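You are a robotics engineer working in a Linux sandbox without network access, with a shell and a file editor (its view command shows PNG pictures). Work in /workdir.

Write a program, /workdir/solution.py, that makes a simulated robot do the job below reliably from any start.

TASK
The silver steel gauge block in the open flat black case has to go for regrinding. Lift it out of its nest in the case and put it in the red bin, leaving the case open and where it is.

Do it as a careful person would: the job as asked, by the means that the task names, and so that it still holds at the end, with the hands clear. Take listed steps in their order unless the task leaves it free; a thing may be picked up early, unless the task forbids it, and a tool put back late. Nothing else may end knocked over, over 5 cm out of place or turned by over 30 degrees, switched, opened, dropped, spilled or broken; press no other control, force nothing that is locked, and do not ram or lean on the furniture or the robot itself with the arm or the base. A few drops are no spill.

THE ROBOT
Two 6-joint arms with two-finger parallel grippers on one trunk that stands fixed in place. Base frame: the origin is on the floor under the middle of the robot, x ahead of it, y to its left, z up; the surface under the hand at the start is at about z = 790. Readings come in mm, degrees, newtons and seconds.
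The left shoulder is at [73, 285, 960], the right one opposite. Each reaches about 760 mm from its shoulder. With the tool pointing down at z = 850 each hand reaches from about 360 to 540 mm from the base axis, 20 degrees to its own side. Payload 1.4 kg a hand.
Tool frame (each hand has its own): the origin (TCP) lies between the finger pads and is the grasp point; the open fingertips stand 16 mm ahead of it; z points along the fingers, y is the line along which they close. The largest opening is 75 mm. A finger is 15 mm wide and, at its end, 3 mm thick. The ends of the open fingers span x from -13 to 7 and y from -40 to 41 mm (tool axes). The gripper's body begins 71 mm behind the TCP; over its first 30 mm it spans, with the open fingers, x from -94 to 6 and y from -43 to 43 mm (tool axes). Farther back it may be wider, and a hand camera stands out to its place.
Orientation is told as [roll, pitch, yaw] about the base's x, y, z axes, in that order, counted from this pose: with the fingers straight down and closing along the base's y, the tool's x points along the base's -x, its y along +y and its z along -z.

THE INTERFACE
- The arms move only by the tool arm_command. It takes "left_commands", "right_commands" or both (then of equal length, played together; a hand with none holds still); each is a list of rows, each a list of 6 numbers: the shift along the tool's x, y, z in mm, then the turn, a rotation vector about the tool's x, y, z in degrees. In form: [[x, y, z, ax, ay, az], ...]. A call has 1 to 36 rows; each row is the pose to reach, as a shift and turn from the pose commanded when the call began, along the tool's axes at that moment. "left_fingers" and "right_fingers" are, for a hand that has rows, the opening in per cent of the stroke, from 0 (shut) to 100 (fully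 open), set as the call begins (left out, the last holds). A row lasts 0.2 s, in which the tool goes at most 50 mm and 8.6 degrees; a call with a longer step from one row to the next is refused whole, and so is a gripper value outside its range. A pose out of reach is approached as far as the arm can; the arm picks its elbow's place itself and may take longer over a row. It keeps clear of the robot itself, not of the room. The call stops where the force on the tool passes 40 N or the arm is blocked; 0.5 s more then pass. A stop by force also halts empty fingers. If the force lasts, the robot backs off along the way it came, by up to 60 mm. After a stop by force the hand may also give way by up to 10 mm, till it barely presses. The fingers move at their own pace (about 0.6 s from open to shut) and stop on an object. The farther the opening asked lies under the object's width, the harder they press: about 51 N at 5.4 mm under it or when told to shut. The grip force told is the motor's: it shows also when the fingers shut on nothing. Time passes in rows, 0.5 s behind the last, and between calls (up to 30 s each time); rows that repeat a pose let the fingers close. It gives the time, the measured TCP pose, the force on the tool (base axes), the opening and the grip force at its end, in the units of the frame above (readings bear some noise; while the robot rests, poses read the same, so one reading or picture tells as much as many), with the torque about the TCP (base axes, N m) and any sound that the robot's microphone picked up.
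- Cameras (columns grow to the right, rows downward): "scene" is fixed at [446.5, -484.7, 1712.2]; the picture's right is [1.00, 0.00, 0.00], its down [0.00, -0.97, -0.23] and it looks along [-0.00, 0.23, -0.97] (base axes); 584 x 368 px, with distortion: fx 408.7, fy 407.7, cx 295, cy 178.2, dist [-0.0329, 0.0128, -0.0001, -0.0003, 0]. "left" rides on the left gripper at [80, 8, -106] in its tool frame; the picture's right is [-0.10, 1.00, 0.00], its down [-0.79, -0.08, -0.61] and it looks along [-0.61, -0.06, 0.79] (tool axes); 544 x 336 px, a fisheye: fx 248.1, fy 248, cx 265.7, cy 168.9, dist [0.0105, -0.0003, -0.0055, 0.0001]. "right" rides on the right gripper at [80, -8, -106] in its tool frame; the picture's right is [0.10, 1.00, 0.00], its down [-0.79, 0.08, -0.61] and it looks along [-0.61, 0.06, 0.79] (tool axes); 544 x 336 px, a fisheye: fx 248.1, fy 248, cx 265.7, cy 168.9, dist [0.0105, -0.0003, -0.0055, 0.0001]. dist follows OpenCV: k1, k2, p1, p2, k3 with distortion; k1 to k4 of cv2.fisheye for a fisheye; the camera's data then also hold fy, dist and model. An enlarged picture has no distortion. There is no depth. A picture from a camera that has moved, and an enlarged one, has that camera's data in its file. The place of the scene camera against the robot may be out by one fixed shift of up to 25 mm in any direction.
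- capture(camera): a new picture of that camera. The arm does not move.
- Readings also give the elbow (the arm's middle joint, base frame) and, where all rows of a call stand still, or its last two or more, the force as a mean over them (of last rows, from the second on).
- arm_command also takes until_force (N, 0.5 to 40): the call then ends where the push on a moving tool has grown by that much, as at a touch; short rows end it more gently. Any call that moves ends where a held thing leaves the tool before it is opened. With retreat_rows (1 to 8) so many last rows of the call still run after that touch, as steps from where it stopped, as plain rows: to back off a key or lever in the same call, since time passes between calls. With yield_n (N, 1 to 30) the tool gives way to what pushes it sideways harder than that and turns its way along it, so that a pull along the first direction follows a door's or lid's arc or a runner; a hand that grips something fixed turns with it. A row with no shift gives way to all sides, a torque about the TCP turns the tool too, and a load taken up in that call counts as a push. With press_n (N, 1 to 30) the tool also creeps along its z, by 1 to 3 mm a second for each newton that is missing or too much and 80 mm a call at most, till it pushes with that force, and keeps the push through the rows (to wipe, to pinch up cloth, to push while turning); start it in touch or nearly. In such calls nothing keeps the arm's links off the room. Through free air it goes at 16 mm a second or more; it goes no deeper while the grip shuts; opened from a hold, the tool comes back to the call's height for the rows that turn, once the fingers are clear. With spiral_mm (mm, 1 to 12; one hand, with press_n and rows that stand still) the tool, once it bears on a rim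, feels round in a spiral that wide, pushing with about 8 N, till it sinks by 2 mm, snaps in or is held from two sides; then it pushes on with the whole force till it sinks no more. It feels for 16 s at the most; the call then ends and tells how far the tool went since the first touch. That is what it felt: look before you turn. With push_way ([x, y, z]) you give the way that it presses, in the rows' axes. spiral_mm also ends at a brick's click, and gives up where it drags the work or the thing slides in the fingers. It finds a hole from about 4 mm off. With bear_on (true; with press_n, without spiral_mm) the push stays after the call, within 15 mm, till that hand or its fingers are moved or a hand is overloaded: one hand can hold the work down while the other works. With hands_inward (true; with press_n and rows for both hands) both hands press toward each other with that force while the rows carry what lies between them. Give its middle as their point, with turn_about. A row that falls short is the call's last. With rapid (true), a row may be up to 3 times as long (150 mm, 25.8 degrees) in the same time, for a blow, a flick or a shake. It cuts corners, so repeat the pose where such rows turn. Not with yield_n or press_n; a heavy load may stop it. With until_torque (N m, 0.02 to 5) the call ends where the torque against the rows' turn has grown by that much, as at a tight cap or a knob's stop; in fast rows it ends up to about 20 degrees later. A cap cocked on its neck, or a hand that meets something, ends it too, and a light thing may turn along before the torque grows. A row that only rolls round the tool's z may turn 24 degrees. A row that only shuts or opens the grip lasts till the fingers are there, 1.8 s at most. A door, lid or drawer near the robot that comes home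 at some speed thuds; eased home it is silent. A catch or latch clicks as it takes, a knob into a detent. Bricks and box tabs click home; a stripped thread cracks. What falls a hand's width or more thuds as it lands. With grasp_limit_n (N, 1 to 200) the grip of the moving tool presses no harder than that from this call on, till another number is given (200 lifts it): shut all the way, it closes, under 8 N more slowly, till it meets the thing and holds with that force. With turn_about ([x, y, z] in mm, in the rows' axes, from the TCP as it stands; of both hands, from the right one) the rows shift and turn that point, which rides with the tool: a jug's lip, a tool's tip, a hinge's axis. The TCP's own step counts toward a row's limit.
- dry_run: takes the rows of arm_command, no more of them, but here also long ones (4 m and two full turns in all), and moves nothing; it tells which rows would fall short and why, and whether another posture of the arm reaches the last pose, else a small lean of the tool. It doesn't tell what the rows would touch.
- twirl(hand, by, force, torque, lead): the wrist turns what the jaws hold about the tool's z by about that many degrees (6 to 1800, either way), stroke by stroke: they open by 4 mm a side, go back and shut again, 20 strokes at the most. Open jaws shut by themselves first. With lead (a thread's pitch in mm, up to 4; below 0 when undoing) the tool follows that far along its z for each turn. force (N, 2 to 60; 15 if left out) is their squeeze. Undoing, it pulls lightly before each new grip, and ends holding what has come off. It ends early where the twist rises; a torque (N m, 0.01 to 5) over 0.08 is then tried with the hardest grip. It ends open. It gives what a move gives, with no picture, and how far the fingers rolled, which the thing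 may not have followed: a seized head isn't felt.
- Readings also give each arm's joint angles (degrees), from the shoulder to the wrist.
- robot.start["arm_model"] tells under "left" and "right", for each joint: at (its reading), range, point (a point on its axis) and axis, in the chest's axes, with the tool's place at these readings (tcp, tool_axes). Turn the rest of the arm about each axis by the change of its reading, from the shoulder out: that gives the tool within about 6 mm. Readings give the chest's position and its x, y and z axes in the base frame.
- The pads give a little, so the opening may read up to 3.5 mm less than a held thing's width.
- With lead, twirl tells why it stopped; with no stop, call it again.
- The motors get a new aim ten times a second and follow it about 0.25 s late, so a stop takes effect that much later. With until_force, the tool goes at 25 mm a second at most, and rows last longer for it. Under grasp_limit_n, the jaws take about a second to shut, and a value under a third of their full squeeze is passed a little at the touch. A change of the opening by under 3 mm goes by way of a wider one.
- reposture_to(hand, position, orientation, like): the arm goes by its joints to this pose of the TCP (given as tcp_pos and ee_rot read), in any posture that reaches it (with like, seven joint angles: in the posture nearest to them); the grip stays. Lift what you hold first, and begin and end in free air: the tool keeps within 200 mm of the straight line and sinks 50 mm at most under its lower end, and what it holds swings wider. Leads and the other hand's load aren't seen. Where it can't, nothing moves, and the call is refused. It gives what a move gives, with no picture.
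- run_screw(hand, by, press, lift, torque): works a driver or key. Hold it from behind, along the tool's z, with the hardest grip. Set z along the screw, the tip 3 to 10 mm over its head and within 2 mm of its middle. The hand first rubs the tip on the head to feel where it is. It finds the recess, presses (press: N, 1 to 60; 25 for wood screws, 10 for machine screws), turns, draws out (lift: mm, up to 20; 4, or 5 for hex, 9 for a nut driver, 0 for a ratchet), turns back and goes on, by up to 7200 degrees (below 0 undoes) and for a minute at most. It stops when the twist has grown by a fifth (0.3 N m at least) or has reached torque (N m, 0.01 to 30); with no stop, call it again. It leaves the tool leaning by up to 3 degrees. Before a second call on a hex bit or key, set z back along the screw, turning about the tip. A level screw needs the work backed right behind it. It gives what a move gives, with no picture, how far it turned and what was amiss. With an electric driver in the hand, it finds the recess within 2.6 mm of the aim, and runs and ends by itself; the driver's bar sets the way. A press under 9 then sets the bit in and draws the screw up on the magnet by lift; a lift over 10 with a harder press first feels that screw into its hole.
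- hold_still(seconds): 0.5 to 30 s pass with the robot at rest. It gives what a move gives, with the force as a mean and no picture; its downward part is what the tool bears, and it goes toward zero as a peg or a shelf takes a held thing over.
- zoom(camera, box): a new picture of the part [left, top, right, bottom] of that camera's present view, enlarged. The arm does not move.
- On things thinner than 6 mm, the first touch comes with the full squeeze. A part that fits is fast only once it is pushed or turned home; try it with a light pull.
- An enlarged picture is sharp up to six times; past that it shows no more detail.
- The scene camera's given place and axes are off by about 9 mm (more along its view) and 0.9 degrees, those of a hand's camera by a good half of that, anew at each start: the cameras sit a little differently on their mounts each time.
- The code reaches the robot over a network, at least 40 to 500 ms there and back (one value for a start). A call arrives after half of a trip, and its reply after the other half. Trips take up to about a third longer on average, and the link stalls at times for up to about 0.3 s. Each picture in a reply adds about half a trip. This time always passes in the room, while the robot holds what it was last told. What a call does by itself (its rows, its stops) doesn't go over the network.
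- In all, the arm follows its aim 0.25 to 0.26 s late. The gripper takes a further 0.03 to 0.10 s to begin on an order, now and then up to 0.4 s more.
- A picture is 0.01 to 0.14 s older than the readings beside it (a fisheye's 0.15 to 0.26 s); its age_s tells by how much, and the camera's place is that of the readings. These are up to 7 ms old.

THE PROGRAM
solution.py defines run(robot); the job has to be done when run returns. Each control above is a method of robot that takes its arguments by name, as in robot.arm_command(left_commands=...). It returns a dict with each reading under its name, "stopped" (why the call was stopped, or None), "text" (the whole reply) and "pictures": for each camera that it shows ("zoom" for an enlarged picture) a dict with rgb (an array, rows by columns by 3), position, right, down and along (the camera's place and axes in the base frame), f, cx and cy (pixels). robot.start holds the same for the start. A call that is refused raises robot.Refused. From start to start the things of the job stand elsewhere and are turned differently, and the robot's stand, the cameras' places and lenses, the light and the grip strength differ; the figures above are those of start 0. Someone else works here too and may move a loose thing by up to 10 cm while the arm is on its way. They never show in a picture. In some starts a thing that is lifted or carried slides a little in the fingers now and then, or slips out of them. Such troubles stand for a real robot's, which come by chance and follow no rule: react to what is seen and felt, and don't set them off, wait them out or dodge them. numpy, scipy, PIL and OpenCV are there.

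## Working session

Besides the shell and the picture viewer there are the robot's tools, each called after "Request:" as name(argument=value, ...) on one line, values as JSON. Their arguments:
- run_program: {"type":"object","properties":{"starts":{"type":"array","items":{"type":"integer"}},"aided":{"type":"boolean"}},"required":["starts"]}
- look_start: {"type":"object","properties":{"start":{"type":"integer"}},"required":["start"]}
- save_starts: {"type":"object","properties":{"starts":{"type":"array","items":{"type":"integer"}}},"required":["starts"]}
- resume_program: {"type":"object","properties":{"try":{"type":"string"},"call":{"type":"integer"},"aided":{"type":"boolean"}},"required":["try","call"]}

Start 0 reads:
time: 0.0
left_tcp_pos: [273.6, 7.4, 961.1]
left_ee_rot: [-0.3, -0.6, -0.2]
left_force: [0.5, -0.3, -0.1]
left_ft_torque: [0.01, 0.01, 0.01]
left_finger_gap: 75.0
left_gripper_force: 0.1
left_joint angles: [48.8, 25.9, 0.0, 76.9, 76.6, 90.3, 48.6]
left_elbow: [149.1, 198.0, 1197.0]
right_tcp_pos: [346.3, -336.4, 959.5]
right_ee_rot: [-0.3, -0.3, 0.6]
right_force: [-0.2, 0.0, 0.7]
right_ft_torque: [0.03, 0.01, 0.02]
right_finger_gap: 75.0
right_gripper_force: 0.1
right_joint angles: [-6.1, 12.9, 0.0, 94.7, 72.0, 90.3, -6.6]
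right_elbow: [139.1, -308.1, 1217.0]
chest position: [-0.0, -0.0, 960.0]
chest axes: [[1.0, -0.0002, 0.0], [0.0002, 1.0, 0.0], [0.0, 0.0, 1.0]]
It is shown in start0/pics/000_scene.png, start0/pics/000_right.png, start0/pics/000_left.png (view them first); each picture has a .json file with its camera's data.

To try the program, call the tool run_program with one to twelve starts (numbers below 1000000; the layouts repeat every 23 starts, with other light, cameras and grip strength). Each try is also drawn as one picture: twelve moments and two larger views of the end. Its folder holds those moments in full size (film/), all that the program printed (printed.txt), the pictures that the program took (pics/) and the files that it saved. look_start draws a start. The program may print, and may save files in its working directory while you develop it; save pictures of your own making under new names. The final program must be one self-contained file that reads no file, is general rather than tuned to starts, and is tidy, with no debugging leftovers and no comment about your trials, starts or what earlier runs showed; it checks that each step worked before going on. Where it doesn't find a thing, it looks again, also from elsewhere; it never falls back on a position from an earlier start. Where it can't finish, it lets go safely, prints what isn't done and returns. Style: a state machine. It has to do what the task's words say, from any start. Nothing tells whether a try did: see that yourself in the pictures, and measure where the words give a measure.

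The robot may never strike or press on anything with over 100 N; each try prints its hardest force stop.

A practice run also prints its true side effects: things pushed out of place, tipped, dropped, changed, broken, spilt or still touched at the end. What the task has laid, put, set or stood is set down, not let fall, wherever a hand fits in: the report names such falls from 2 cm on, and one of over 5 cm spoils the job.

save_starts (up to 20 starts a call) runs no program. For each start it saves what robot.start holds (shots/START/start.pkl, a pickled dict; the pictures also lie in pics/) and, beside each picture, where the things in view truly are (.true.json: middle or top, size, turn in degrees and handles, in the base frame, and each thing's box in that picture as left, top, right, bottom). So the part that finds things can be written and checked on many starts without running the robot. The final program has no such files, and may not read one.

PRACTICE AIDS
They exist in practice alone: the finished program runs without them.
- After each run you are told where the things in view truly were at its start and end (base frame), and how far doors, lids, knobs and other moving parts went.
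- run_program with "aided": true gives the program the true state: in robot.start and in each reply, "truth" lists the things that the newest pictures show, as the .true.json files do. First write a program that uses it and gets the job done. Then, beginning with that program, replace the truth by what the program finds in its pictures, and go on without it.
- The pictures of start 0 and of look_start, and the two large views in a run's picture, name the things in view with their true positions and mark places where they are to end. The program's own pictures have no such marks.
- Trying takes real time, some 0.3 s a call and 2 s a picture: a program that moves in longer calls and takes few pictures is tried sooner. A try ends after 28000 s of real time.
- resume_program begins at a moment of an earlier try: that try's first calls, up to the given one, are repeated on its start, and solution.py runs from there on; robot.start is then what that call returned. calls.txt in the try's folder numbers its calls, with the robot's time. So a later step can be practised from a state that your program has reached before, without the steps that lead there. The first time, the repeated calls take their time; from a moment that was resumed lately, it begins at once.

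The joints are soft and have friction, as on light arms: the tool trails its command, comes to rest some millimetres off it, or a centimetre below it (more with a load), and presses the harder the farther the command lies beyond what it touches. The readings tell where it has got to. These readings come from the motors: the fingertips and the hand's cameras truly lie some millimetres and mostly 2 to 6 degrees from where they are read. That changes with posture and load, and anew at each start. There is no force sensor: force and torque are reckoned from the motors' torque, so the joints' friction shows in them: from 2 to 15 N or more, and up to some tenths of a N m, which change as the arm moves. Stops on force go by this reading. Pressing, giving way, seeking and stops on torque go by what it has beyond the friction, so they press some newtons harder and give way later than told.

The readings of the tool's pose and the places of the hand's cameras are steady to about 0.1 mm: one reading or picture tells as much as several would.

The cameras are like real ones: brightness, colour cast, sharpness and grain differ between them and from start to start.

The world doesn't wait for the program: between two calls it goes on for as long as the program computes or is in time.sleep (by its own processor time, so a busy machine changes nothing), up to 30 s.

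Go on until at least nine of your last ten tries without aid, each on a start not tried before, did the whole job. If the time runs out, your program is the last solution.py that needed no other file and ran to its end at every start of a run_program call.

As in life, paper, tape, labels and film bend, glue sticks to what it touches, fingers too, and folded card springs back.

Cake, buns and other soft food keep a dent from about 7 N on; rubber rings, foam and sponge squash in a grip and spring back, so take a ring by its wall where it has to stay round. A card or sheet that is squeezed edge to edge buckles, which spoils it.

```bash
cd /workdir; ls -laR . | head -50; cat start0/pics/*.json; nproc; python3 -c "import cv2, scipy, numpy; print(cv2.__version__, scipy.__version__, numpy.__version__)"
```

```text
.:
total 16
drwxr-xr-x  4 agent agent 4096 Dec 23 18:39 .
drwxr-xr-x 22 root  root  4096 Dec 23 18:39 ..
drwxr-xr-x  2 agent agent 4096 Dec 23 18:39 pics
drwxr-xr-x  3 agent agent 4096 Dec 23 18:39 start0

./pics:
total 8
drwxr-xr-x 2 agent agent 4096 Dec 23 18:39 .
drwxr-xr-x 4 agent agent 4096 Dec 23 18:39 ..

./start0:
total 12
drwxr-xr-x 3 agent agent 4096 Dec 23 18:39 .
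drwxr-xr-x 4 agent agent 4096 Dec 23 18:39 ..
drwxr-xr-x 2 agent agent 4096 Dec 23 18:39 pics

./start0/pics:
total 820
drwxr-xr-x 2 agent agent   4096 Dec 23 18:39 .
drwxr-xr-x 3 agent agent   4096 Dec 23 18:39 ..
-rw-r--r-- 1 agent agent    271 Jan  1  1970 000_left.json
-rw-r--r-- 1 agent agent 276847 Jan  1  1970 000_left.png
-rw-r--r-- 1 agent agent    275 Jan  1  1970 000_right.json
-rw-r--r-- 1 agent agent 275822 Jan  1  1970 000_right.png
-rw-r--r-- 1 agent agent    273 Jan  1  1970 000_scene.json
-rw-r--r-- 1 agent agent 260440 Jan  1  1970 000_scene.png
{"position": [193.2, 16.6, 1067.0], "right": [0.101, 0.9949, -0.0039], "down": [0.7789, -0.0766, 0.6223], "along": [0.6189, -0.066, -0.7827], "f": 248.1, "cx": 265.7, "cy": 168.9, "fy": 248.0, "dist": [0.0105, -0.0003, -0.0055, 0.0001], "model": "fisheye", "age_s": 0.18}{"position": [266.3, -343.9, 1066.2], "right": [-0.1075, 0.9942, -0.0066], "down": [0.7814, 0.0885, 0.6178], "along": [0.6147, 0.0612, -0.7863], "f": 248.1, "cx": 265.7, "cy": 168.9, "fy": 248.0, "dist": [0.0105, -0.0003, -0.0055, 0.0001], "model": "fisheye", "age_s": 0.205}{"position": [446.5, -484.7, 1712.2], "right": [1.0, 0.0024, 0.0], "down": [0.0023, -0.9724, -0.2333], "along": [-0.0006, 0.2333, -0.9724], "f": 408.7, "cx": 295.0, "cy": 178.2, "fy": 407.7, "dist": [-0.0329, 0.0128, -0.0001, -0.0003, 0], "model": "radial", "age_s": 0.063}2
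4.12.0 1.16.1 2.3.5
```

View /workdir/start0/pics/000_scene.png

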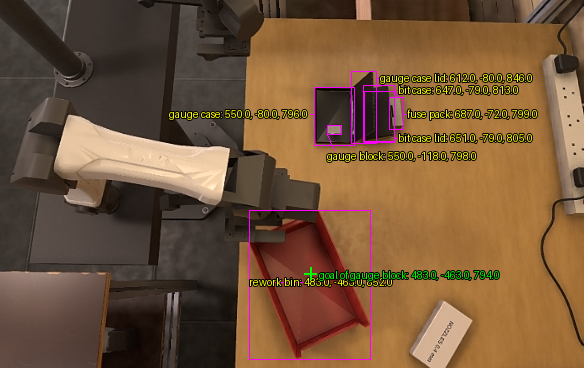

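View /workdir/start0/pics/000_right.png

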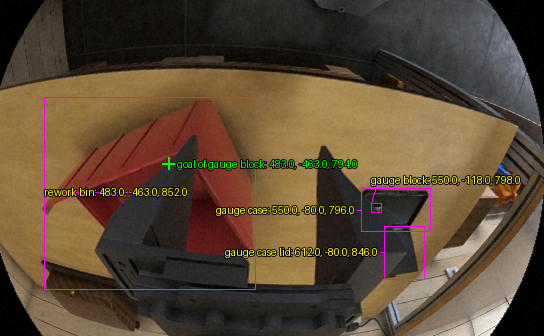

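View /workdir/start0/pics/000_left.png

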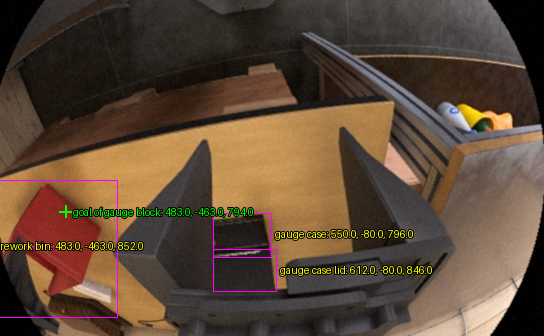

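Request:
save_starts(starts=[0,1,2,3,4,5,6,7,8,9,10,11,12,13,14,15,16,17,18,19])

```text
shots/0: start.pkl, pics/000_scene.true.json, pics/000_right.true.json, pics/000_left.true.json
shots/1: start.pkl, pics/000_scene.true.json, pics/000_right.true.json, pics/000_left.true.json
shots/2: start.pkl, pics/000_scene.true.json, pics/000_right.true.json, pics/000_left.true.json
shots/3: start.pkl, pics/000_scene.true.json, pics/000_right.true.json, pics/000_left.true.json
shots/4: start.pkl, pics/000_scene.true.json, pics/000_right.true.json, pics/000_left.true.json
shots/5: start.pkl, pics/000_scene.true.json, pics/000_right.true.json, pics/000_left.true.json
shots/6: start.pkl, pics/000_scene.true.json, pics/000_right.true.json, pics/000_left.true.json
shots/7: start.pkl, pics/000_scene.true.json, pics/000_right.true.json, pics/000_left.true.json
shots/8: start.pkl, pics/000_scene.true.json, pics/000_right.true.json, pics/000_left.true.json
shots/9: start.pkl, pics/000_scene.true.json, pics/000_right.true.json, pics/000_left.true.json
shots/10: start.pkl, pics/000_scene.true.json, pics/000_right.true.json, pics/000_left.true.json
shots/11: start.pkl, pics/000_scene.true.json, pics/000_right.true.json, pics/000_left.true.json
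shots/12: start.pkl, pics/000_scene.true.json, pics/000_right.true.json, pics/000_left.true.json
shots/13: start.pkl, pics/000_scene.true.json, pics/000_right.true.json, pics/000_left.true.json
shots/14: start.pkl, pics/000_scene.true.json, pics/000_right.true.json, pics/000_left.true.json
shots/15: start.pkl, pics/000_scene.true.json, pics/000_right.true.json, pics/000_left.true.json
shots/16: start.pkl, pics/000_scene.true.json, pics/000_right.true.json, pics/000_left.true.json
shots/17: start.pkl, pics/000_scene.true.json, pics/000_right.true.json, pics/000_left.true.json
shots/18: start.pkl, pics/000_scene.true.json, pics/000_right.true.json, pics/000_left.true.json
shots/19: start.pkl, pics/000_scene.true.json, pics/000_right.true.json, pics/000_left.true.json
```

Request:
save_starts(starts=[20,21,22,23,24,25,26,27,28,29,30,31,32,33,34,35,36,37,38,39])

```text
shots/20: start.pkl, pics/000_scene.true.json, pics/000_right.true.json, pics/000_left.true.json
shots/21: start.pkl, pics/000_scene.true.json, pics/000_right.true.json, pics/000_left.true.json
shots/22: start.pkl, pics/000_scene.true.json, pics/000_right.true.json, pics/000_left.true.json
shots/23: start.pkl, pics/000_scene.true.json, pics/000_right.true.json, pics/000_left.true.json
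shots/24: start.pkl, pics/000_scene.true.json, pics/000_right.true.json, pics/000_left.true.json
shots/25: start.pkl, pics/000_scene.true.json, pics/000_right.true.json, pics/000_left.true.json
shots/26: start.pkl, pics/000_scene.true.json, pics/000_right.true.json, pics/000_left.true.json
shots/27: start.pkl, pics/000_scene.true.json, pics/000_right.true.json, pics/000_left.true.json
shots/28: start.pkl, pics/000_scene.true.json, pics/000_right.true.json, pics/000_left.true.json
shots/29: start.pkl, pics/000_scene.true.json, pics/000_right.true.json, pics/000_left.true.json
shots/30: start.pkl, pics/000_scene.true.json, pics/000_right.true.json, pics/000_left.true.json
shots/31: start.pkl, pics/000_scene.true.json, pics/000_right.true.json, pics/000_left.true.json
shots/32: start.pkl, pics/000_scene.true.json, pics/000_right.true.json, pics/000_left.true.json
shots/33: start.pkl, pics/000_scene.true.json, pics/000_right.true.json, pics/000_left.true.json
shots/34: start.pkl, pics/000_scene.true.json, pics/000_right.true.json, pics/000_left.true.json
shots/35: start.pkl, pics/000_scene.true.json, pics/000_right.true.json, pics/000_left.true.json
shots/36: start.pkl, pics/000_scene.true.json, pics/000_right.true.json, pics/000_left.true.json
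shots/37: start.pkl, pics/000_scene.true.json, pics/000_right.true.json, pics/000_left.true.json
shots/38: start.pkl, pics/000_scene.true.json, pics/000_right.true.json, pics/000_left.true.json
shots/39: start.pkl, pics/000_scene.true.json, pics/000_right.true.json, pics/000_left.true.json
```

```bash
cd /workdir; ls shots/0 shots/0/pics; cat shots/0/pics/000_scene.true.json; echo; python3 -c "
import pickle
s=pickle.load(open('shots/0/start.pkl','rb'))
for k,v in s.items():
    if k=='pictures':
        for c,p in v.items(): print(c,{a:(b if a!='rgb' else b.shape) for a,b in p.items()})
    else: print(k,repr(v))
"
python3 - <<'E'
import json
for i in range(24):
    t=json.load(open(f'/workdir/shots/{i}/pics/000_scene.true.json'))
    print(i, json.dumps(t)[:2000] if i<2 else '')
E
```

```text
shots/0:
pics
start.pkl

shots/0/pics:
000_left.json
000_left.png
000_left.true.json
000_right.json
000_right.png
000_right.true.json
000_scene.json
000_scene.png
000_scene.true.json
{"time_s": 0.0, "things": [{"name": "gauge block", "centre": [550.0, -118.0, 798.0], "size": [20.0, 30.0, 9.0], "yaw": -90.0, "tilt": 0, "foot_top_z": [794.0, 803.0], "box": [327, 125, 341, 134]}, {"name": "rework bin", "top": [483.0, -463.0, 794.0], "size": [136.0, 221.0], "yaw": 24.0}, {"name": "rework bin", "centre": [483.0, -463.0, 852.0], "size": [150.0, 235.0, 125.0], "yaw": 24.0, "tilt": 0, "foot_top_z": [790.0, 915.0], "handles": [[529.0, -568.0, 855.0]], "box": [249, 210, 370, 359]}, {"name": "gauge case", "centre": [550.0, -80.0, 796.0], "size": [140.0, 90.0, 13.0], "yaw": -90.0, "tilt": 0, "foot_top_z": [790.0, 803.0], "box": [314, 87, 354, 145]}, {"name": "gauge case lid", "centre": [612.0, -80.0, 846.0], "handles": [[627.0, -80.0, 890.0]], "moves": "turns", "axis": [0.0, 1.0, 0.0], "pivot":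 [595.0, -80.0, 804.0], "now": 110.0, "shut_open": [0.0, 110.0], "box": [351, 71, 376, 143]}, {"name": "bit case", "centre": [647.0, -79.0, 813.0], "size": [125.0, 70.0, 14.0], "yaw": -86.0, "tilt": 159, "foot_top_z": [794.0, 832.0], "box": [363, 85, 394, 141]}, {"name": "bit case lid", "centre": [651.0, -79.0, 805.0], "handles": [[684.0, -77.0, 818.0]], "moves": "turns", "axis": [-0.06, 1.0, 0.0], "pivot": [617.0, -81.0, 793.0], "now": -0.0, "shut_open": [0.0, 110.0], "box": [364, 91, 394, 142]}, {"name": "fuse pack", "centre": [687.0, -72.0, 799.0], "size": [75.0, 45.0, 18.0], "yaw": -88.0, "tilt": 180, "foot_top_z": [790.0, 808.0], "box": [389, 97, 403, 129]}]}
stopped None
text 'time: 0.0\nleft_tcp_pos: [273.6, 7.4, 961.1]\nleft_ee_rot: [-0.3, -0.6, -0.2]\nleft_force: [0.5, -0.3, -0.1]\nleft_ft_torque: [0.01, 0.01, 0.01]\nleft_finger_gap: 75.0\nleft_gripper_force: 0.1\nleft_joint angles: [48.8, 25.9, 0.0, 76.9, 76.6, 90.3, 48.6]\nleft_elbow: [149.1, 198.0, 1197.0]\nright_tcp_pos: [346.3, -336.4, 959.5]\nright_ee_rot: [-0.3, -0.3, 0.6]\nright_force: [-0.2, 0.0, 0.7]\nright_ft_torque: [0.03, 0.01, 0.02]\nright_finger_gap: 75.0\nright_gripper_force: 0.1\nright_joint angles: [-6.1, 12.9, 0.0, 94.7, 72.0, 90.3, -6.6]\nright_elbow: [139.1, -308.1, 1217.0]\nchest position: [-0.0, -0.0, 960.0]\nchest axes: [[1.0, -0.0002, 0.0], [0.0002, 1.0, 0.0], [0.0, 0.0, 1.0]]'
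time 0.0
left_tcp_pos [273.6, 7.4, 961.1]
left_ee_rot [-0.3, -0.6, -0.2]
left_force [0.5, -0.3, -0.1]
left_ft_torque [0.01, 0.01, 0.01]
left_finger_gap 75.0
left_gripper_force 0.1
left_joint angles [48.8, 25.9, 0.0, 76.9, 76.6, 90.3, 48.6]
left_elbow [149.1, 198.0, 1197.0]
right_tcp_pos [346.3, -336.4, 959.5]
right_ee_rot [-0.3, -0.3, 0.6]
right_force [-0.2, 0.0, 0.7]
right_ft_torque [0.03, 0.01, 0.02]
right_finger_gap 75.0
right_gripper_force 0.1
right_joint angles [-6.1, 12.9, 0.0, 94.7, 72.0, 90.3, -6.6]
right_elbow [139.1, -308.1, 1217.0]
chest position [-0.0, -0.0, 960.0]
chest axes [[1.0, -0.0002, 0.0], [0.0002, 1.0, 0.0], [0.0, 0.0, 1.0]]
scene {'position': array([ 446.5, -484.7, 1712.2]), 'right': array([1.    , 0.0024, 0.    ]), 'down': array([ 0.0023, -0.9724, -0.2333]), 'along': array([-6.000e-04,  2.333e-01, -9.724e-01]), 'f': 408.7, 'cx': 295.0, 'cy': 178.2, 'fy': 407.7, 'dist': array([-0.0329,  0.0128, -0.0001, -0.0003,  0.    ]), 'model': 'radial', 'age_s': 0.063, 'rgb': (368, 584, 3)}
right {'position': array([ 266.3, -343.9, 1066.2]), 'right': array([-0.1075,  0.9942, -0.0066]), 'down': array([0.7814, 0.0885, 0.6178]), 'along': array([ 0.6147,  0.0612, -0.7863]), 'f': 248.1, 'cx': 265.7, 'cy': 168.9, 'fy': 248.0, 'dist': array([ 0.0105, -0.0003, -0.0055,  0.0001]), 'model': 'fisheye', 'age_s': 0.205, 'rgb': (336, 544, 3)}
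left {'position': array([ 193.2,   16.6, 1067. ]), 'right': array([ 0.101 ,  0.9949, -0.0039]), 'down': array([ 0.7789, -0.0766,  0.6223]), 'along': array([ 0.6189, -0.066 , -0.7827]), 'f': 248.1, 'cx': 265.7, 'cy': 168.9, 'fy': 248.0, 'dist': array([ 0.0105, -0.0003, -0.0055,  0.0001]), 'model': 'fisheye', 'age_s': 0.18, 'rgb': (336, 544, 3)}
arm_model {'left': {'at': [48.76, 25.9, 0.0, 76.88, 76.62, 90.27, 48.57], 'range': [[-148.0, 173.0], [-88.0, 118.0], [0.0, 0.0], [2.0, 175.0], [-88.0, 88.0], [2.0, 178.0], [-118.0, 118.0]], 'point': [[60.0, 300.0, -40.9], [73.2, 284.9, 0.0], [73.2, 284.9, 0.0], [149.2, 198.2, 237.5], [315.5, 8.6, 241.8], [342.0, -21.7, 168.2], [316.4, 7.9, 132.5]], 'axis': [[0.0, 0.0, -1.0], [0.7519, 0.6593, 0.0], [0.0, 0.0, 0.0], [0.7519, 0.6593, 0.0], [0.7519, 0.6593, 0.0], [0.6592, -0.7519, 0.0104], [-0.0104, 0.0047, 0.9999]], 'slides': [False, False, False, False, False, False, False], 'tcp': [273.7, 7.4, 1.0], 'tool_axes': [[-0.9999, 0.0032, -0.0104], [0.0033, 1.0, -0.0047], [0.0104, -0.0047, -0.9999]]}, 'right': {'at': [-6.06, 12.93, 0.0, 94.73, 71.97, 90.26, -6.65], 'range': [[-148.0, 173.0], [-88.0, 118.0], [0.0, 0.0], [2.0, 175.0], [-88.0, 88.0], [2.0, 178.0], [-118.0, 118.0]], 'point': [[60.0, -300.0, -40.9], [79.9, -302.1, 0.0], [79.9, -302.1, 0.0], [138.6, -308.3, 257.3], [388.9, -334.9, 240.2], [428.6, -339.2, 166.4], [389.6, -335.2, 130.9]], 'axis': [[0.0, 0.0, 1.0], [0.1056, 0.9944, 0.0], [0.0, 0.0, 0.0], [0.1056, 0.9944, 0.0], [0.1056, 0.9944, 0.0], [-0.9944, 0.1056, -0.0064], [0.0059, -0.0052, -1.0]], 'slides': [False, False, False, False, False, False, False], 'tcp': [346.3, -336.3, -0.4], 'tool_axes': [[-0.9999, -0.0102, -0.0058], [-0.0102, 0.9999, -0.0053], [0.0059, -0.0052, -1.0]]}}
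0 {"time_s": 0.0, "things": [{"name": "gauge block", "centre": [550.0, -118.0, 798.0], "size": [20.0, 30.0, 9.0], "yaw": -90.0, "tilt": 0, "foot_top_z": [794.0, 803.0], "box": [327, 125, 341, 134]}, {"name": "rework bin", "top": [483.0, -463.0, 794.0], "size": [136.0, 221.0], "yaw": 24.0}, {"name": "rework bin", "centre": [483.0, -463.0, 852.0], "size": [150.0, 235.0, 125.0], "yaw": 24.0, "tilt": 0, "foot_top_z": [790.0, 915.0], "handles": [[529.0, -568.0, 855.0]], "box": [249, 210, 370, 359]}, {"name": "gauge case", "centre": [550.0, -80.0, 796.0], "size": [140.0, 90.0, 13.0], "yaw": -90.0, "tilt": 0, "foot_top_z": [790.0, 803.0], "box": [314, 87, 354, 145]}, {"name": "gauge case lid", "centre": [612.0, -80.0, 846.0], "handles": [[627.0, -80.0, 890.0]], "moves": "turns", "axis": [0.0, 1.0, 0.0], "pivot": [595.0, -80.0, 804.0], "now": 110.0, "shut_open": [0.0, 110.0], "box": [351, 71, 376, 143]}, {"name": "bit case", "centre": [647.0, -79.0, 813.0], "size": [125.0, 70.0, 14.0], "yaw": -86.0, "tilt": 159, "foot_top_z": [794.0, 832.0], "box": [363, 85, 394, 141]}, {"name": "bit case lid", "centre": [651.0, -79.0, 805.0], "handles": [[684.0, -77.0, 818.0]], "moves": "turns", "axis": [-0.06, 1.0, 0.0], "pivot": [617.0, -81.0, 793.0], "now": -0.0, "shut_open": [0.0, 110.0], "box": [364, 91, 394, 142]}, {"name": "fuse pack", "centre": [687.0, -72.0, 799.0], "size": [75.0, 45.0, 18.0], "yaw": -88.0, "tilt": 180, "foot_top_z": [790.0, 808.0], "box": [389, 97, 403, 129]}]}
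1 {"time_s": 0.0, "things": [{"name": "gauge block", "centre": [600.0, -118.0, 798.0], "size": [20.0, 30.0, 9.0], "yaw": -90.0, "tilt": 0, "foot_top_z": [794.0, 803.0], "box": [311, 236, 323, 247]}, {"name": "rework bin", "top": [634.0, -375.0, 794.0], "size": [136.0, 221.0], "yaw": -2.0}, {"name": "rework bin", "centre": [634.0, -375.0, 852.0], "size": [150.0, 235.0, 125.0], "yaw": -2.0, "tilt": 0, "foot_top_z": [790.0, 915.0], "handles": [[631.0, -490.0, 855.0]], "box": [234, 280, 333, 372]}, {"name": "gauge case", "centre": [600.0, -80.0, 796.0], "size": [140.0, 90.0, 13.0], "yaw": -90.0, "tilt": 0, "foot_top_z": [790.0, 803.0], "box": [299, 203, 346, 259]}, {"name": "gauge case lid", "centre": [662.0, -80.0, 846.0], "handles": [[677.0, -80.0, 890.0]], "moves": "turns", "axis": [0.0, 1.0, 0.0], "pivot": [645.0, -80.0, 804.0], "now": 110.0, "shut_open": [0.0, 110.0], "box": [326, 217, 362, 266]}]}
2 
3 
4 
5 
6 
7 
8 
9 
10 
11 
12 
13 
14 
15 
16 
17 
18 
19 
20 
21 
22 
23 
```

```bash
cd /workdir; mkdir -p dev; python3 - <<'E'
import cv2, numpy as np
for g in range(4):
    ims=[]
    for i in range(g*6,g*6+6):
        im=cv2.imread(f'shots/{i}/pics/000_scene.png'); cv2.putText(im,str(i),(5,25),0,0.9,(0,255,255),2); ims.append(im)
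    cv2.imwrite(f'dev/m{g}.png',np.vstack([np.hstack(ims[0:3]),np.hstack(ims[3:6])]))
E
```

```text
(no output)
```

View /workdir/dev/m0.png

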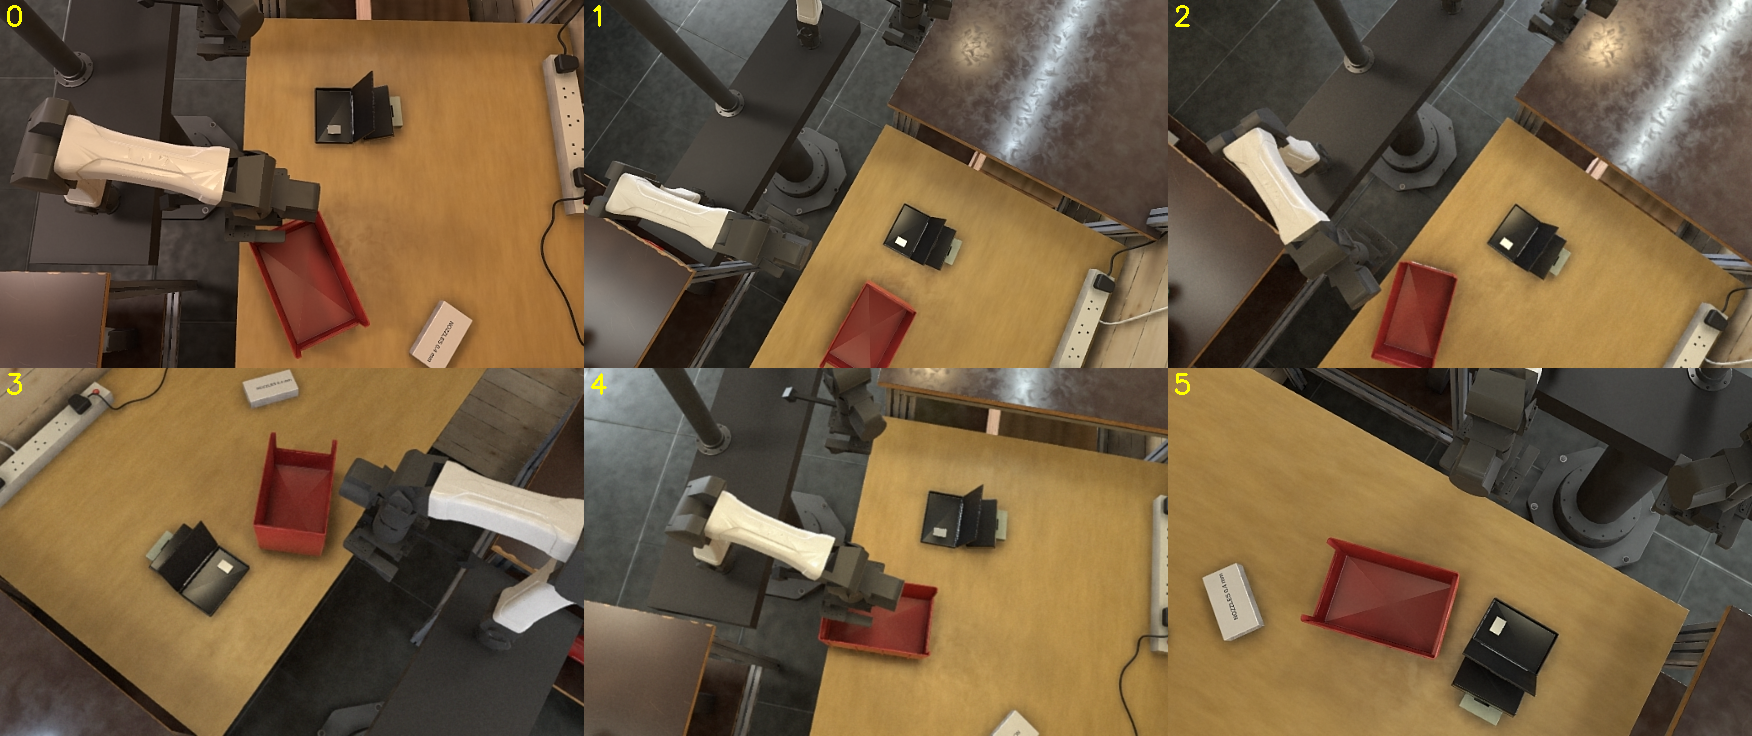

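View /workdir/dev/m1.png

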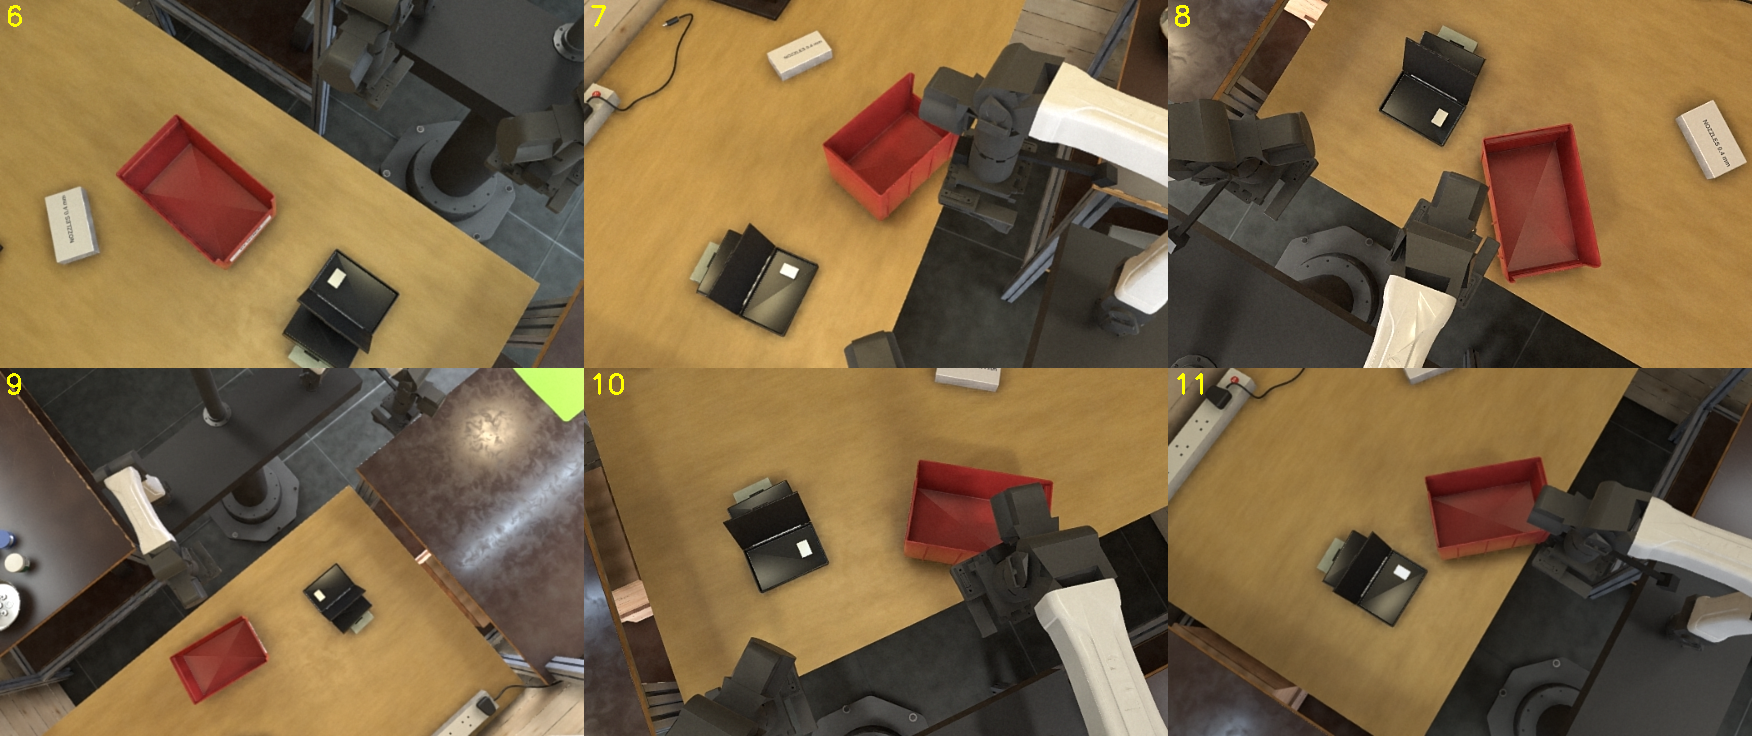

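View /workdir/dev/m2.png

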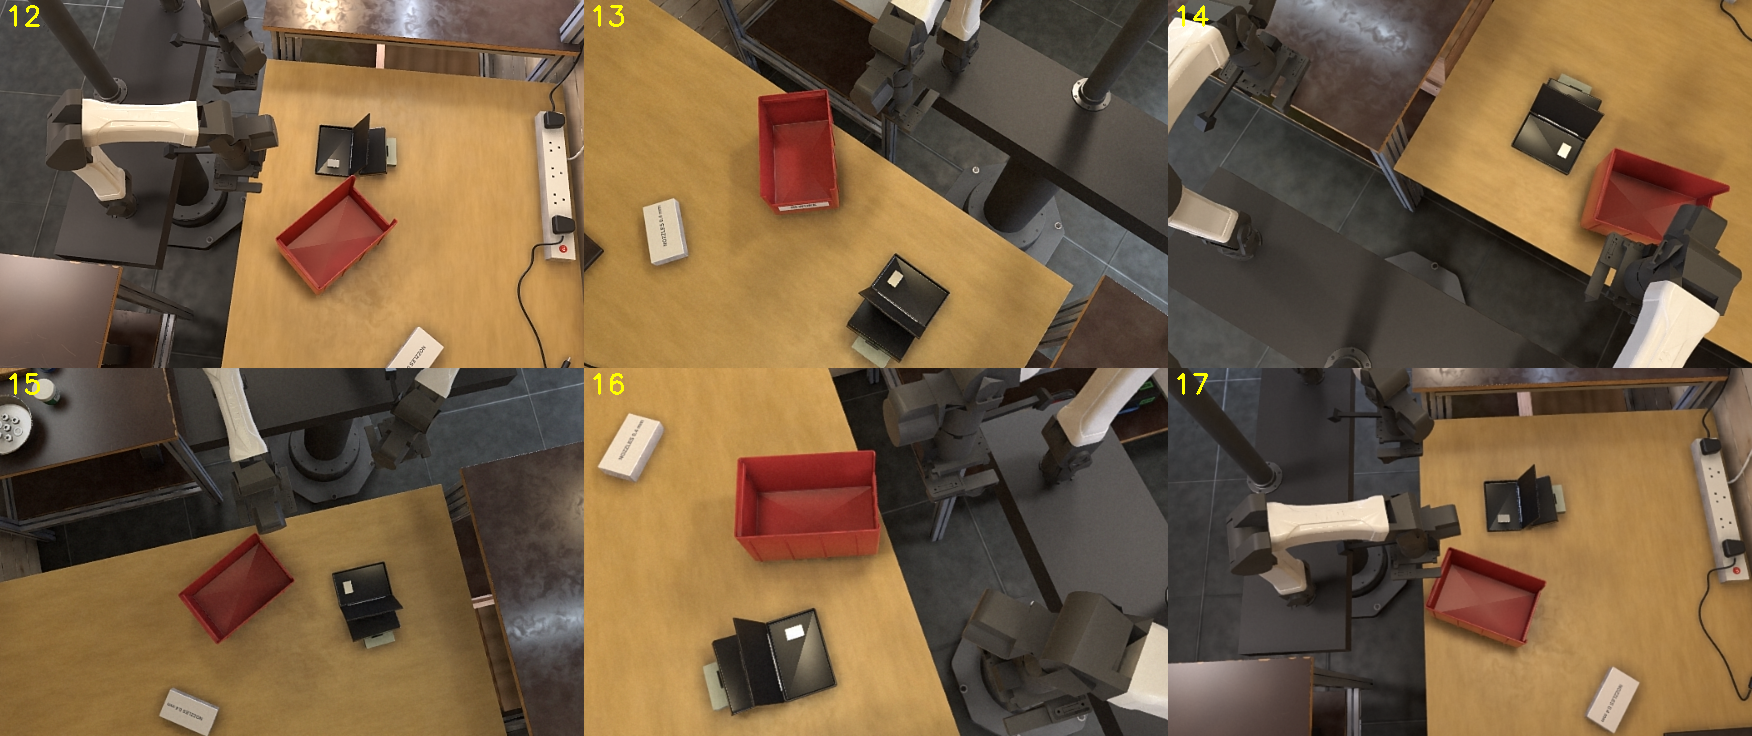

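View /workdir/dev/m3.png

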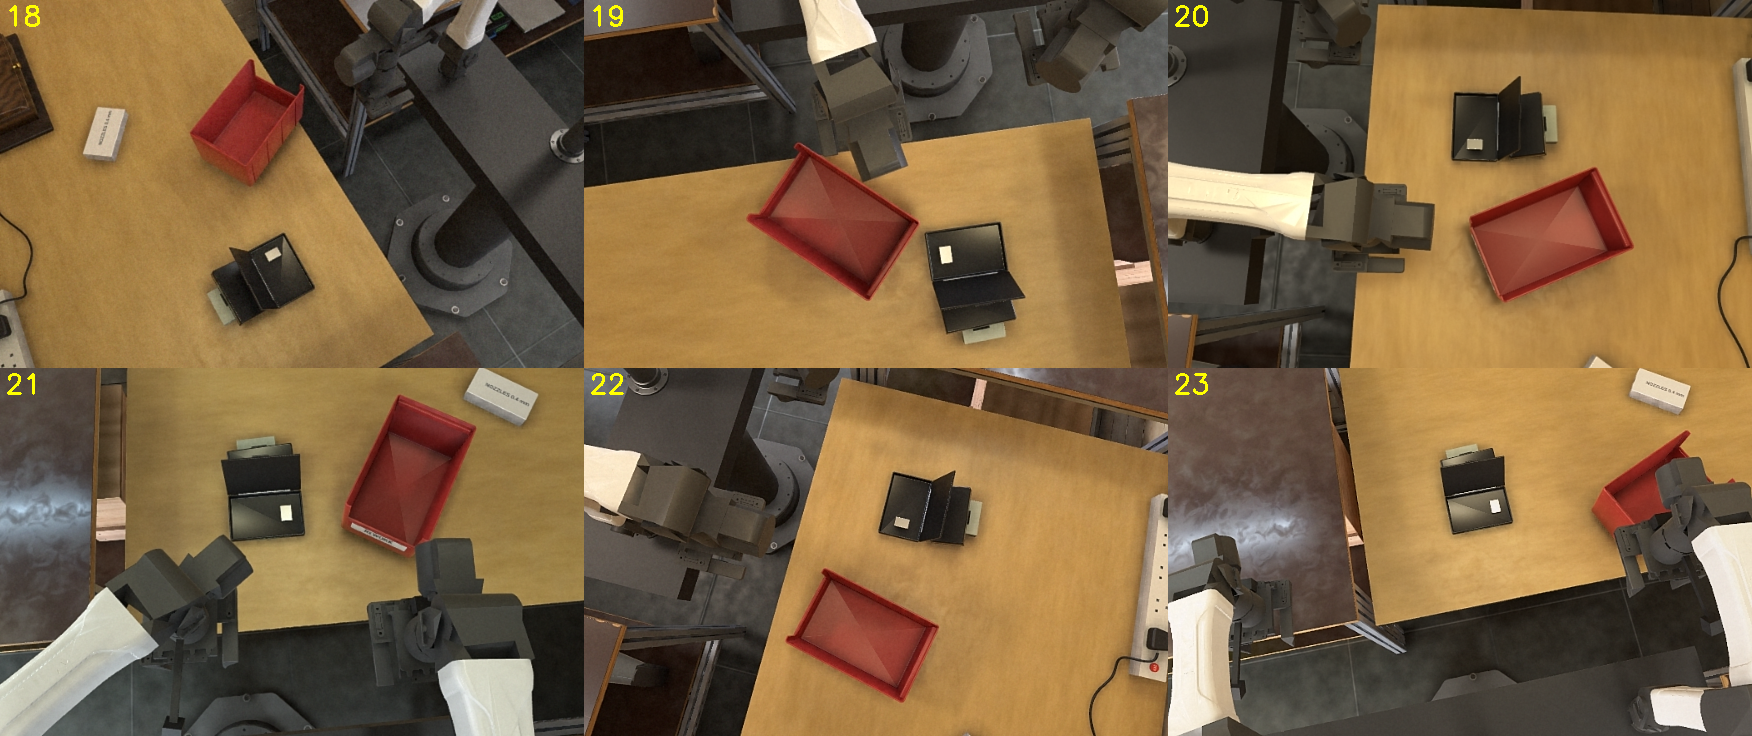

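```bash
cd /workdir; python3 - <<'E'
import json,pickle
for i in range(40):
    T={}
    for c in ('scene','left','right'):
        for t in json.load(open(f'/workdir/shots/{i}/pics/000_{c}.true.json'))['things']:
            if 'centre' in t: T.setdefault(t['name'],t)
    s=pickle.load(open(f'shots/{i}/start.pkl','rb'))
    f=lambda n:(T[n]['centre'],T[n].get('size'),T[n].get('yaw'),T[n].get('now')) if n in T else None
    print(i,'blk',f('gauge block')[:3] if f('gauge block') else None,'case',f('gauge case')[0::2],'lid',f('gauge case lid')[0::3],'bin',f('rework bin')[:3],[(n,T[n]['centre']) for n in T if n not in('gauge block','gauge case','gauge case lid','rework bin') and 'lid' not in n])
    print('     L',s['left_tcp_pos'],'R',s['right_tcp_pos'],s['chest position'],s['chest axes'][0],'cam',s['pictures']['scene']['position'],s['pictures']['scene']['rgb'].shape, s['pictures']['scene']['f'])
E
```

```text
0 blk ([550.0, -118.0, 798.0], [20.0, 30.0, 9.0], -90.0) case ([550.0, -80.0, 796.0], -90.0) lid ([612.0, -80.0, 846.0], 110.0) bin ([483.0, -463.0, 852.0], [150.0, 235.0, 125.0], 24.0) [('bit case', [647.0, -79.0, 813.0]), ('fuse pack', [687.0, -72.0, 799.0])]
     L [273.6, 7.4, 961.1] R [346.3, -336.4, 959.5] [-0.0, -0.0, 960.0] [1.0, -0.0002, 0.0] cam [ 446.5 -484.7 1712.2] (368, 584, 3) 408.7
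1 blk ([600.0, -118.0, 798.0], [20.0, 30.0, 9.0], -90.0) case ([600.0, -80.0, 796.0], -90.0) lid ([662.0, -80.0, 846.0], 110.0) bin ([634.0, -375.0, 852.0], [150.0, 235.0, 125.0], -2.0) []
     L [304.5, 386.8, 957.8] R [298.4, -257.5, 1018.6] [0.0, -0.0, 960.0] [1.0, -0.0002, 0.0] cam [ 537.1 -168.9 1856.8] (368, 584, 3) 350.6Traceback (most recent call last):
  File "<stdin>", line 9, in <module>
TypeError: 'NoneType' object is not subscriptable
```

```bash
cd /workdir; python3 - <<'E'
import json,pickle
for i in range(40):
    T={}
    for c in ('scene','left','right'):
        for t in json.load(open(f'/workdir/shots/{i}/pics/000_{c}.true.json'))['things']:
            if 'centre' in t: T.setdefault(t['name'],t)
    s=pickle.load(open(f'shots/{i}/start.pkl','rb'))
    f=lambda n:(T[n]['centre'],T[n].get('yaw')) if n in T else None
    print(i,'blk',f('gauge block'),'case',f('gauge case'),'bin',f('rework bin'), 'L',s['left_tcp_pos'],'R',s['right_tcp_pos'],'cam',s['pictures']['scene']['position'], s['pictures']['scene']['f'])
    if i in (3,25): print(s['right_ee_rot'], T.keys(), T['gauge block']['size'])
E
```

```text
0 blk ([550.0, -118.0, 798.0], -90.0) case ([550.0, -80.0, 796.0], -90.0) bin ([483.0, -463.0, 852.0], 24.0) L [273.6, 7.4, 961.1] R [346.3, -336.4, 959.5] cam [ 446.5 -484.7 1712.2] 408.7
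1 blk ([600.0, -118.0, 798.0], -90.0) case ([600.0, -80.0, 796.0], -90.0) bin ([634.0, -375.0, 852.0], -2.0) L [304.5, 386.8, 957.8] R [298.4, -257.5, 1018.6] cam [ 537.1 -168.9 1856.8] 350.6
2 blk ([600.0, -168.0, 798.0], -90.0) case ([600.0, -130.0, 796.0], -90.0) bin ([516.0, -450.0, 852.0], -159.0) L [312.3, 357.5, 958.9] R [315.4, -385.2, 1026.1] cam [ 500.9 -229.6 1866.8] 380.8
3 blk ([600.0, -118.0, 798.0], -90.0) case ([600.0, -80.0, 796.0], -90.0) bin ([560.0, -332.0, 852.0], 27.0) L [303.7, 391.0, 958.1] R [287.4, -269.5, 985.1] cam [ 277.9  110.4 1817.3] 488.9
[0.4, 0.0, 0.0] dict_keys(['gauge block', 'rework bin', 'gauge case', 'gauge case lid']) [20.0, 30.0, 9.0]
4 blk ([550.0, -118.0, 798.0], -90.0) case ([550.0, -80.0, 796.0], -90.0) bin ([442.0, -361.0, 852.0], 92.0) L [273.1, 13.8, 960.9] R [343.7, -342.7, 959.3] cam [ 489.8 -537.9 1956.8] 488.9
5 blk ([600.0, -118.0, 798.0], -90.0) case ([600.0, -80.0, 796.0], -90.0) bin ([666.0, -315.0, 852.0], 15.0) L [266.6, 54.2, 982.0] R [355.3, -263.3, 959.8] cam [ 663.  -140.9 1721.5] 488.9
6 blk ([600.0, -118.0, 798.0], -90.0) case ([600.0, -80.0, 796.0], -90.0) bin ([629.0, -398.0, 852.0], 176.0) L [272.6, 28.9, 960.5] R [286.8, -270.6, 959.1] cam [ 702.6 -100.3 1694.2] 488.9
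7 blk ([600.0, -168.0, 798.0], -90.0) case ([600.0, -130.0, 796.0], -90.0) bin ([511.0, -457.0, 852.0], -22.0) L [274.5, -2.6, 960.8] R [286.9, -337.5, 1031.0] cam [ 341.2    2.4 1669.2] 488.9
8 blk ([550.0, -118.0, 798.0], -90.0) case ([550.0, -80.0, 796.0], -90.0) bin ([490.0, -344.0, 852.0], -50.0) L [273.0, 24.5, 960.6] R [304.0, -251.2, 959.3] cam [ 382.5 -244.8 1694.6] 488.9
9 blk ([600.0, -118.0, 798.0], -90.0) case None bin ([558.0, -457.0, 852.0], 171.0) L [310.6, 368.3, 958.1] R [307.3, -346.1, 1020.7] cam [ 632.  -230.2 2217.3] 453.8
10 blk ([550.0, -118.0, 798.0], -90.0) case ([550.0, -80.0, 796.0], -90.0) bin ([456.0, -418.0, 852.0], 146.0) L [271.7, 18.6, 960.2] R [281.8, -355.4, 994.5] cam [ 285.8 -156.7 1696.8] 488.9
11 blk ([600.0, -118.0, 798.0], -90.0) case ([600.0, -80.0, 796.0], -90.0) bin ([507.0, -313.0, 852.0], 132.0) L [302.1, 393.1, 957.6] R [286.6, -270.7, 995.9] cam [ 390.7  -28.9 1832.4] 488.9
12 blk ([550.0, -118.0, 798.0], -90.0) case ([550.0, -80.0, 796.0], -90.0) bin ([567.0, -323.0, 852.0], 136.0) L [272.7, 22.6, 960.6] R [317.8, -232.7, 962.1] cam [ 521.8 -618.9 1982.1] 488.9
13 blk ([550.0, -118.0, 798.0], -90.0) case ([550.0, -80.0, 796.0], -90.0) bin ([462.0, -440.0, 852.0], 133.0) L [312.3, 360.5, 958.2] R [260.5, -296.9, 958.8] cam [ 740.1  -23.1 1814.1] 488.9
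14 blk ([550.0, -168.0, 798.0], -90.0) case ([550.0, -130.0, 796.0], -90.0) bin ([509.0, -370.0, 852.0], 10.0) L [310.9, 368.4, 958.0] R [272.2, -332.2, 1031.5] cam [ 185.  -104.4 1807.8] 488.9
15 blk ([600.0, -118.0, 798.0], -90.0) case ([600.0, -80.0, 796.0], -90.0) bin ([544.0, -383.0, 852.0], -153.0) L [270.9, 38.6, 959.8] R [323.7, -271.2, 959.5] cam [ 600.6 -268.1 2068.7] 488.9
16 blk ([600.0, -168.0, 798.0], -90.0) case ([600.0, -130.0, 796.0], -90.0) bin ([511.0, -361.0, 852.0], -104.0) L [273.6, 15.2, 988.4] R [265.9, -290.4, 981.7] cam [ 536.2   25.5 1652.3] 488.9
17 blk ([550.0, -118.0, 798.0], -90.0) case ([550.0, -80.0, 796.0], -90.0) bin ([485.0, -335.0, 852.0], 67.0) L [272.7, 24.8, 960.6] R [298.4, -257.3, 959.2] cam [ 425.  -545.4 1989.9] 488.9
18 blk ([650.0, -118.0, 798.0], -90.0) case ([650.0, -80.0, 796.0], -90.0) bin ([556.0, -403.0, 852.0], -61.0) L [304.8, 381.5, 955.7] R [287.0, -269.1, 958.9] cam [ 726.2  130.9 1818.7] 488.9
19 blk ([600.0, -118.0, 798.0], -90.0) case ([600.0, -80.0, 796.0], -90.0) bin ([511.0, -300.0, 852.0], -41.0) L [267.3, 48.6, 992.4] R [321.0, -230.5, 959.7] cam [ 516.9 -215.5 1693.5] 488.9
20 blk ([550.0, -118.0, 798.0], -90.0) case ([550.0, -80.0, 796.0], -90.0) bin ([677.0, -298.0, 852.0], -66.0) L [273.6, 6.2, 960.4] R [354.3, -312.3, 959.8] cam [ 532.8 -374.2 1708.1] 488.9
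21 blk ([550.0, -168.0, 798.0], -90.0) case ([550.0, -130.0, 796.0], -90.0) bin ([578.0, -387.0, 852.0], -121.0) L [270.2, -35.3, 962.4] R [234.6, -315.9, 995.8] cam [ 221.7 -167.  1683.2] 488.9
22 blk ([550.0, -168.0, 798.0], -90.0) case ([550.0, -130.0, 796.0], -90.0) bin ([526.0, -410.0, 852.0], -103.0) L [273.9, 6.5, 960.8] R [239.8, -312.6, 1004.1] cam [ 518.3 -379.6 1705.3] 429.4
23 blk ([550.0, -118.0, 798.0], -90.0) case ([550.0, -80.0, 796.0], -90.0) bin ([483.0, -463.0, 852.0], 24.0) L [312.8, 356.8, 956.3] R [269.2, -319.7, 1028.2] cam [1.6900e+02 1.4000e+00 1.8397e+03] 488.9
24 blk ([600.0, -118.0, 798.0], -90.0) case ([600.0, -80.0, 796.0], -90.0) bin ([634.0, -375.0, 852.0], -2.0) L [304.5, 387.2, 978.2] R [312.1, -240.7, 959.5] cam [ 411.4   12.3 1858.4] 488.9
25 blk ([600.0, -168.0, 798.0], -90.0) case ([600.0, -130.0, 796.0], -90.0) bin ([516.0, -450.0, 852.0], -159.0) L [312.1, 357.5, 958.7] R [266.3, -288.9, 959.1] cam [ 392.   199.7 1825.3] 488.9
[0.3, 0.5, 0.0] dict_keys(['gauge block', 'rework bin', 'gauge case', 'gauge case lid']) [20.0, 30.0, 9.0]
26 blk ([600.0, -118.0, 798.0], -90.0) case ([600.0, -80.0, 796.0], -90.0) bin ([560.0, -332.0, 852.0], 27.0) L [271.5, 35.1, 960.2] R [285.5, -270.9, 1001.0] cam [ 386.2 -427.5 1675.6] 488.9
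27 blk ([550.0, -118.0, 798.0], -90.0) case ([550.0, -80.0, 796.0], -90.0) bin ([442.0, -361.0, 852.0], 92.0) L [272.8, 14.4, 983.3] R [309.1, -383.6, 959.4] cam [ 194.6  -99.1 1616.2] 470.9
28 blk ([600.0, -118.0, 798.0], -90.0) case ([600.0, -80.0, 796.0], -90.0) bin ([666.0, -315.0, 852.0], 15.0) L [300.5, 397.3, 957.3] R [315.7, -291.8, 959.4] cam [ 496.9 -120.5 1855. ] 395.0
29 blk ([600.0, -118.0, 798.0], -90.0) case ([600.0, -80.0, 796.0], -90.0) bin ([629.0, -398.0, 852.0], 176.0) L [305.2, 382.5, 957.5] R [347.3, -353.9, 959.6] cam [ 505.2 -173.  1866.3] 345.0
30 blk ([600.0, -168.0, 798.0], -90.0) case ([600.0, -130.0, 796.0], -90.0) bin ([511.0, -457.0, 852.0], -22.0) L [276.7, -22.8, 987.3] R [321.5, -307.9, 1010.5] cam [ 486.6 -428.8 1711.6] 432.0
31 blk ([550.0, -118.0, 798.0], -90.0) case ([550.0, -80.0, 796.0], -90.0) bin ([490.0, -344.0, 852.0], -50.0) L [273.6, 14.6, 987.2] R [312.5, -282.2, 959.3] cam [ 229.3  -78.9 1647.4] 488.9
32 blk ([600.0, -118.0, 798.0], -90.0) case ([600.0, -80.0, 796.0], -90.0) bin ([558.0, -457.0, 852.0], 171.0) L [311.2, 368.4, 958.5] R [322.9, -309.5, 959.3] cam [ 703.4 -149.  1853.6] 488.9
33 blk ([550.0, -118.0, 798.0], -90.0) case ([550.0, -80.0, 796.0], -90.0) bin ([456.0, -418.0, 852.0], 146.0) L [271.1, 20.4, 959.7] R [310.0, -355.4, 958.9] cam [ 453.8  -72.5 1689.8] 488.9
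34 blk ([600.0, -118.0, 798.0], -90.0) case ([600.0, -80.0, 796.0], -90.0) bin ([507.0, -313.0, 852.0], 132.0) L [269.5, 45.4, 991.1] R [284.2, -273.3, 986.0] cam [ 673.6 -218.6 1662.6] 488.9
35 blk ([550.0, -118.0, 798.0], -90.0) case ([550.0, -80.0, 796.0], -90.0) bin ([567.0, -323.0, 852.0], 136.0) L [302.6, 391.5, 955.6] R [330.7, -322.3, 962.9] cam [ 664.  -143.2 1824.6] 356.4
36 blk ([550.0, -118.0, 798.0], -90.0) case ([550.0, -80.0, 796.0], -90.0) bin ([462.0, -440.0, 852.0], 133.0) L [312.0, 360.7, 958.4] R [304.1, -307.0, 1006.6] cam [ 290.4  186.4 1813.6] 488.9
37 blk ([550.0, -168.0, 798.0], -90.0) case ([550.0, -130.0, 796.0], -90.0) bin ([509.0, -370.0, 852.0], 10.0) L [271.1, 15.7, 959.2] R [290.8, -265.7, 985.2] cam [ 441.2 -327.4 1687.8] 488.9
38 blk ([600.0, -118.0, 798.0], -90.0) case ([600.0, -80.0, 796.0], -90.0) bin ([544.0, -383.0, 852.0], -153.0) L [305.8, 380.8, 957.3] R [281.9, -275.8, 959.2] cam [ 414.4 -156.1 1859.6] 459.7
39 blk ([600.0, -168.0, 798.0], -90.0) case ([600.0, -130.0, 796.0], -90.0) bin ([511.0, -361.0, 852.0], -104.0) L [274.1, 3.0, 961.0] R [321.5, -335.5, 982.8] cam [ 586.1 -173.5 1676.7] 488.9
```

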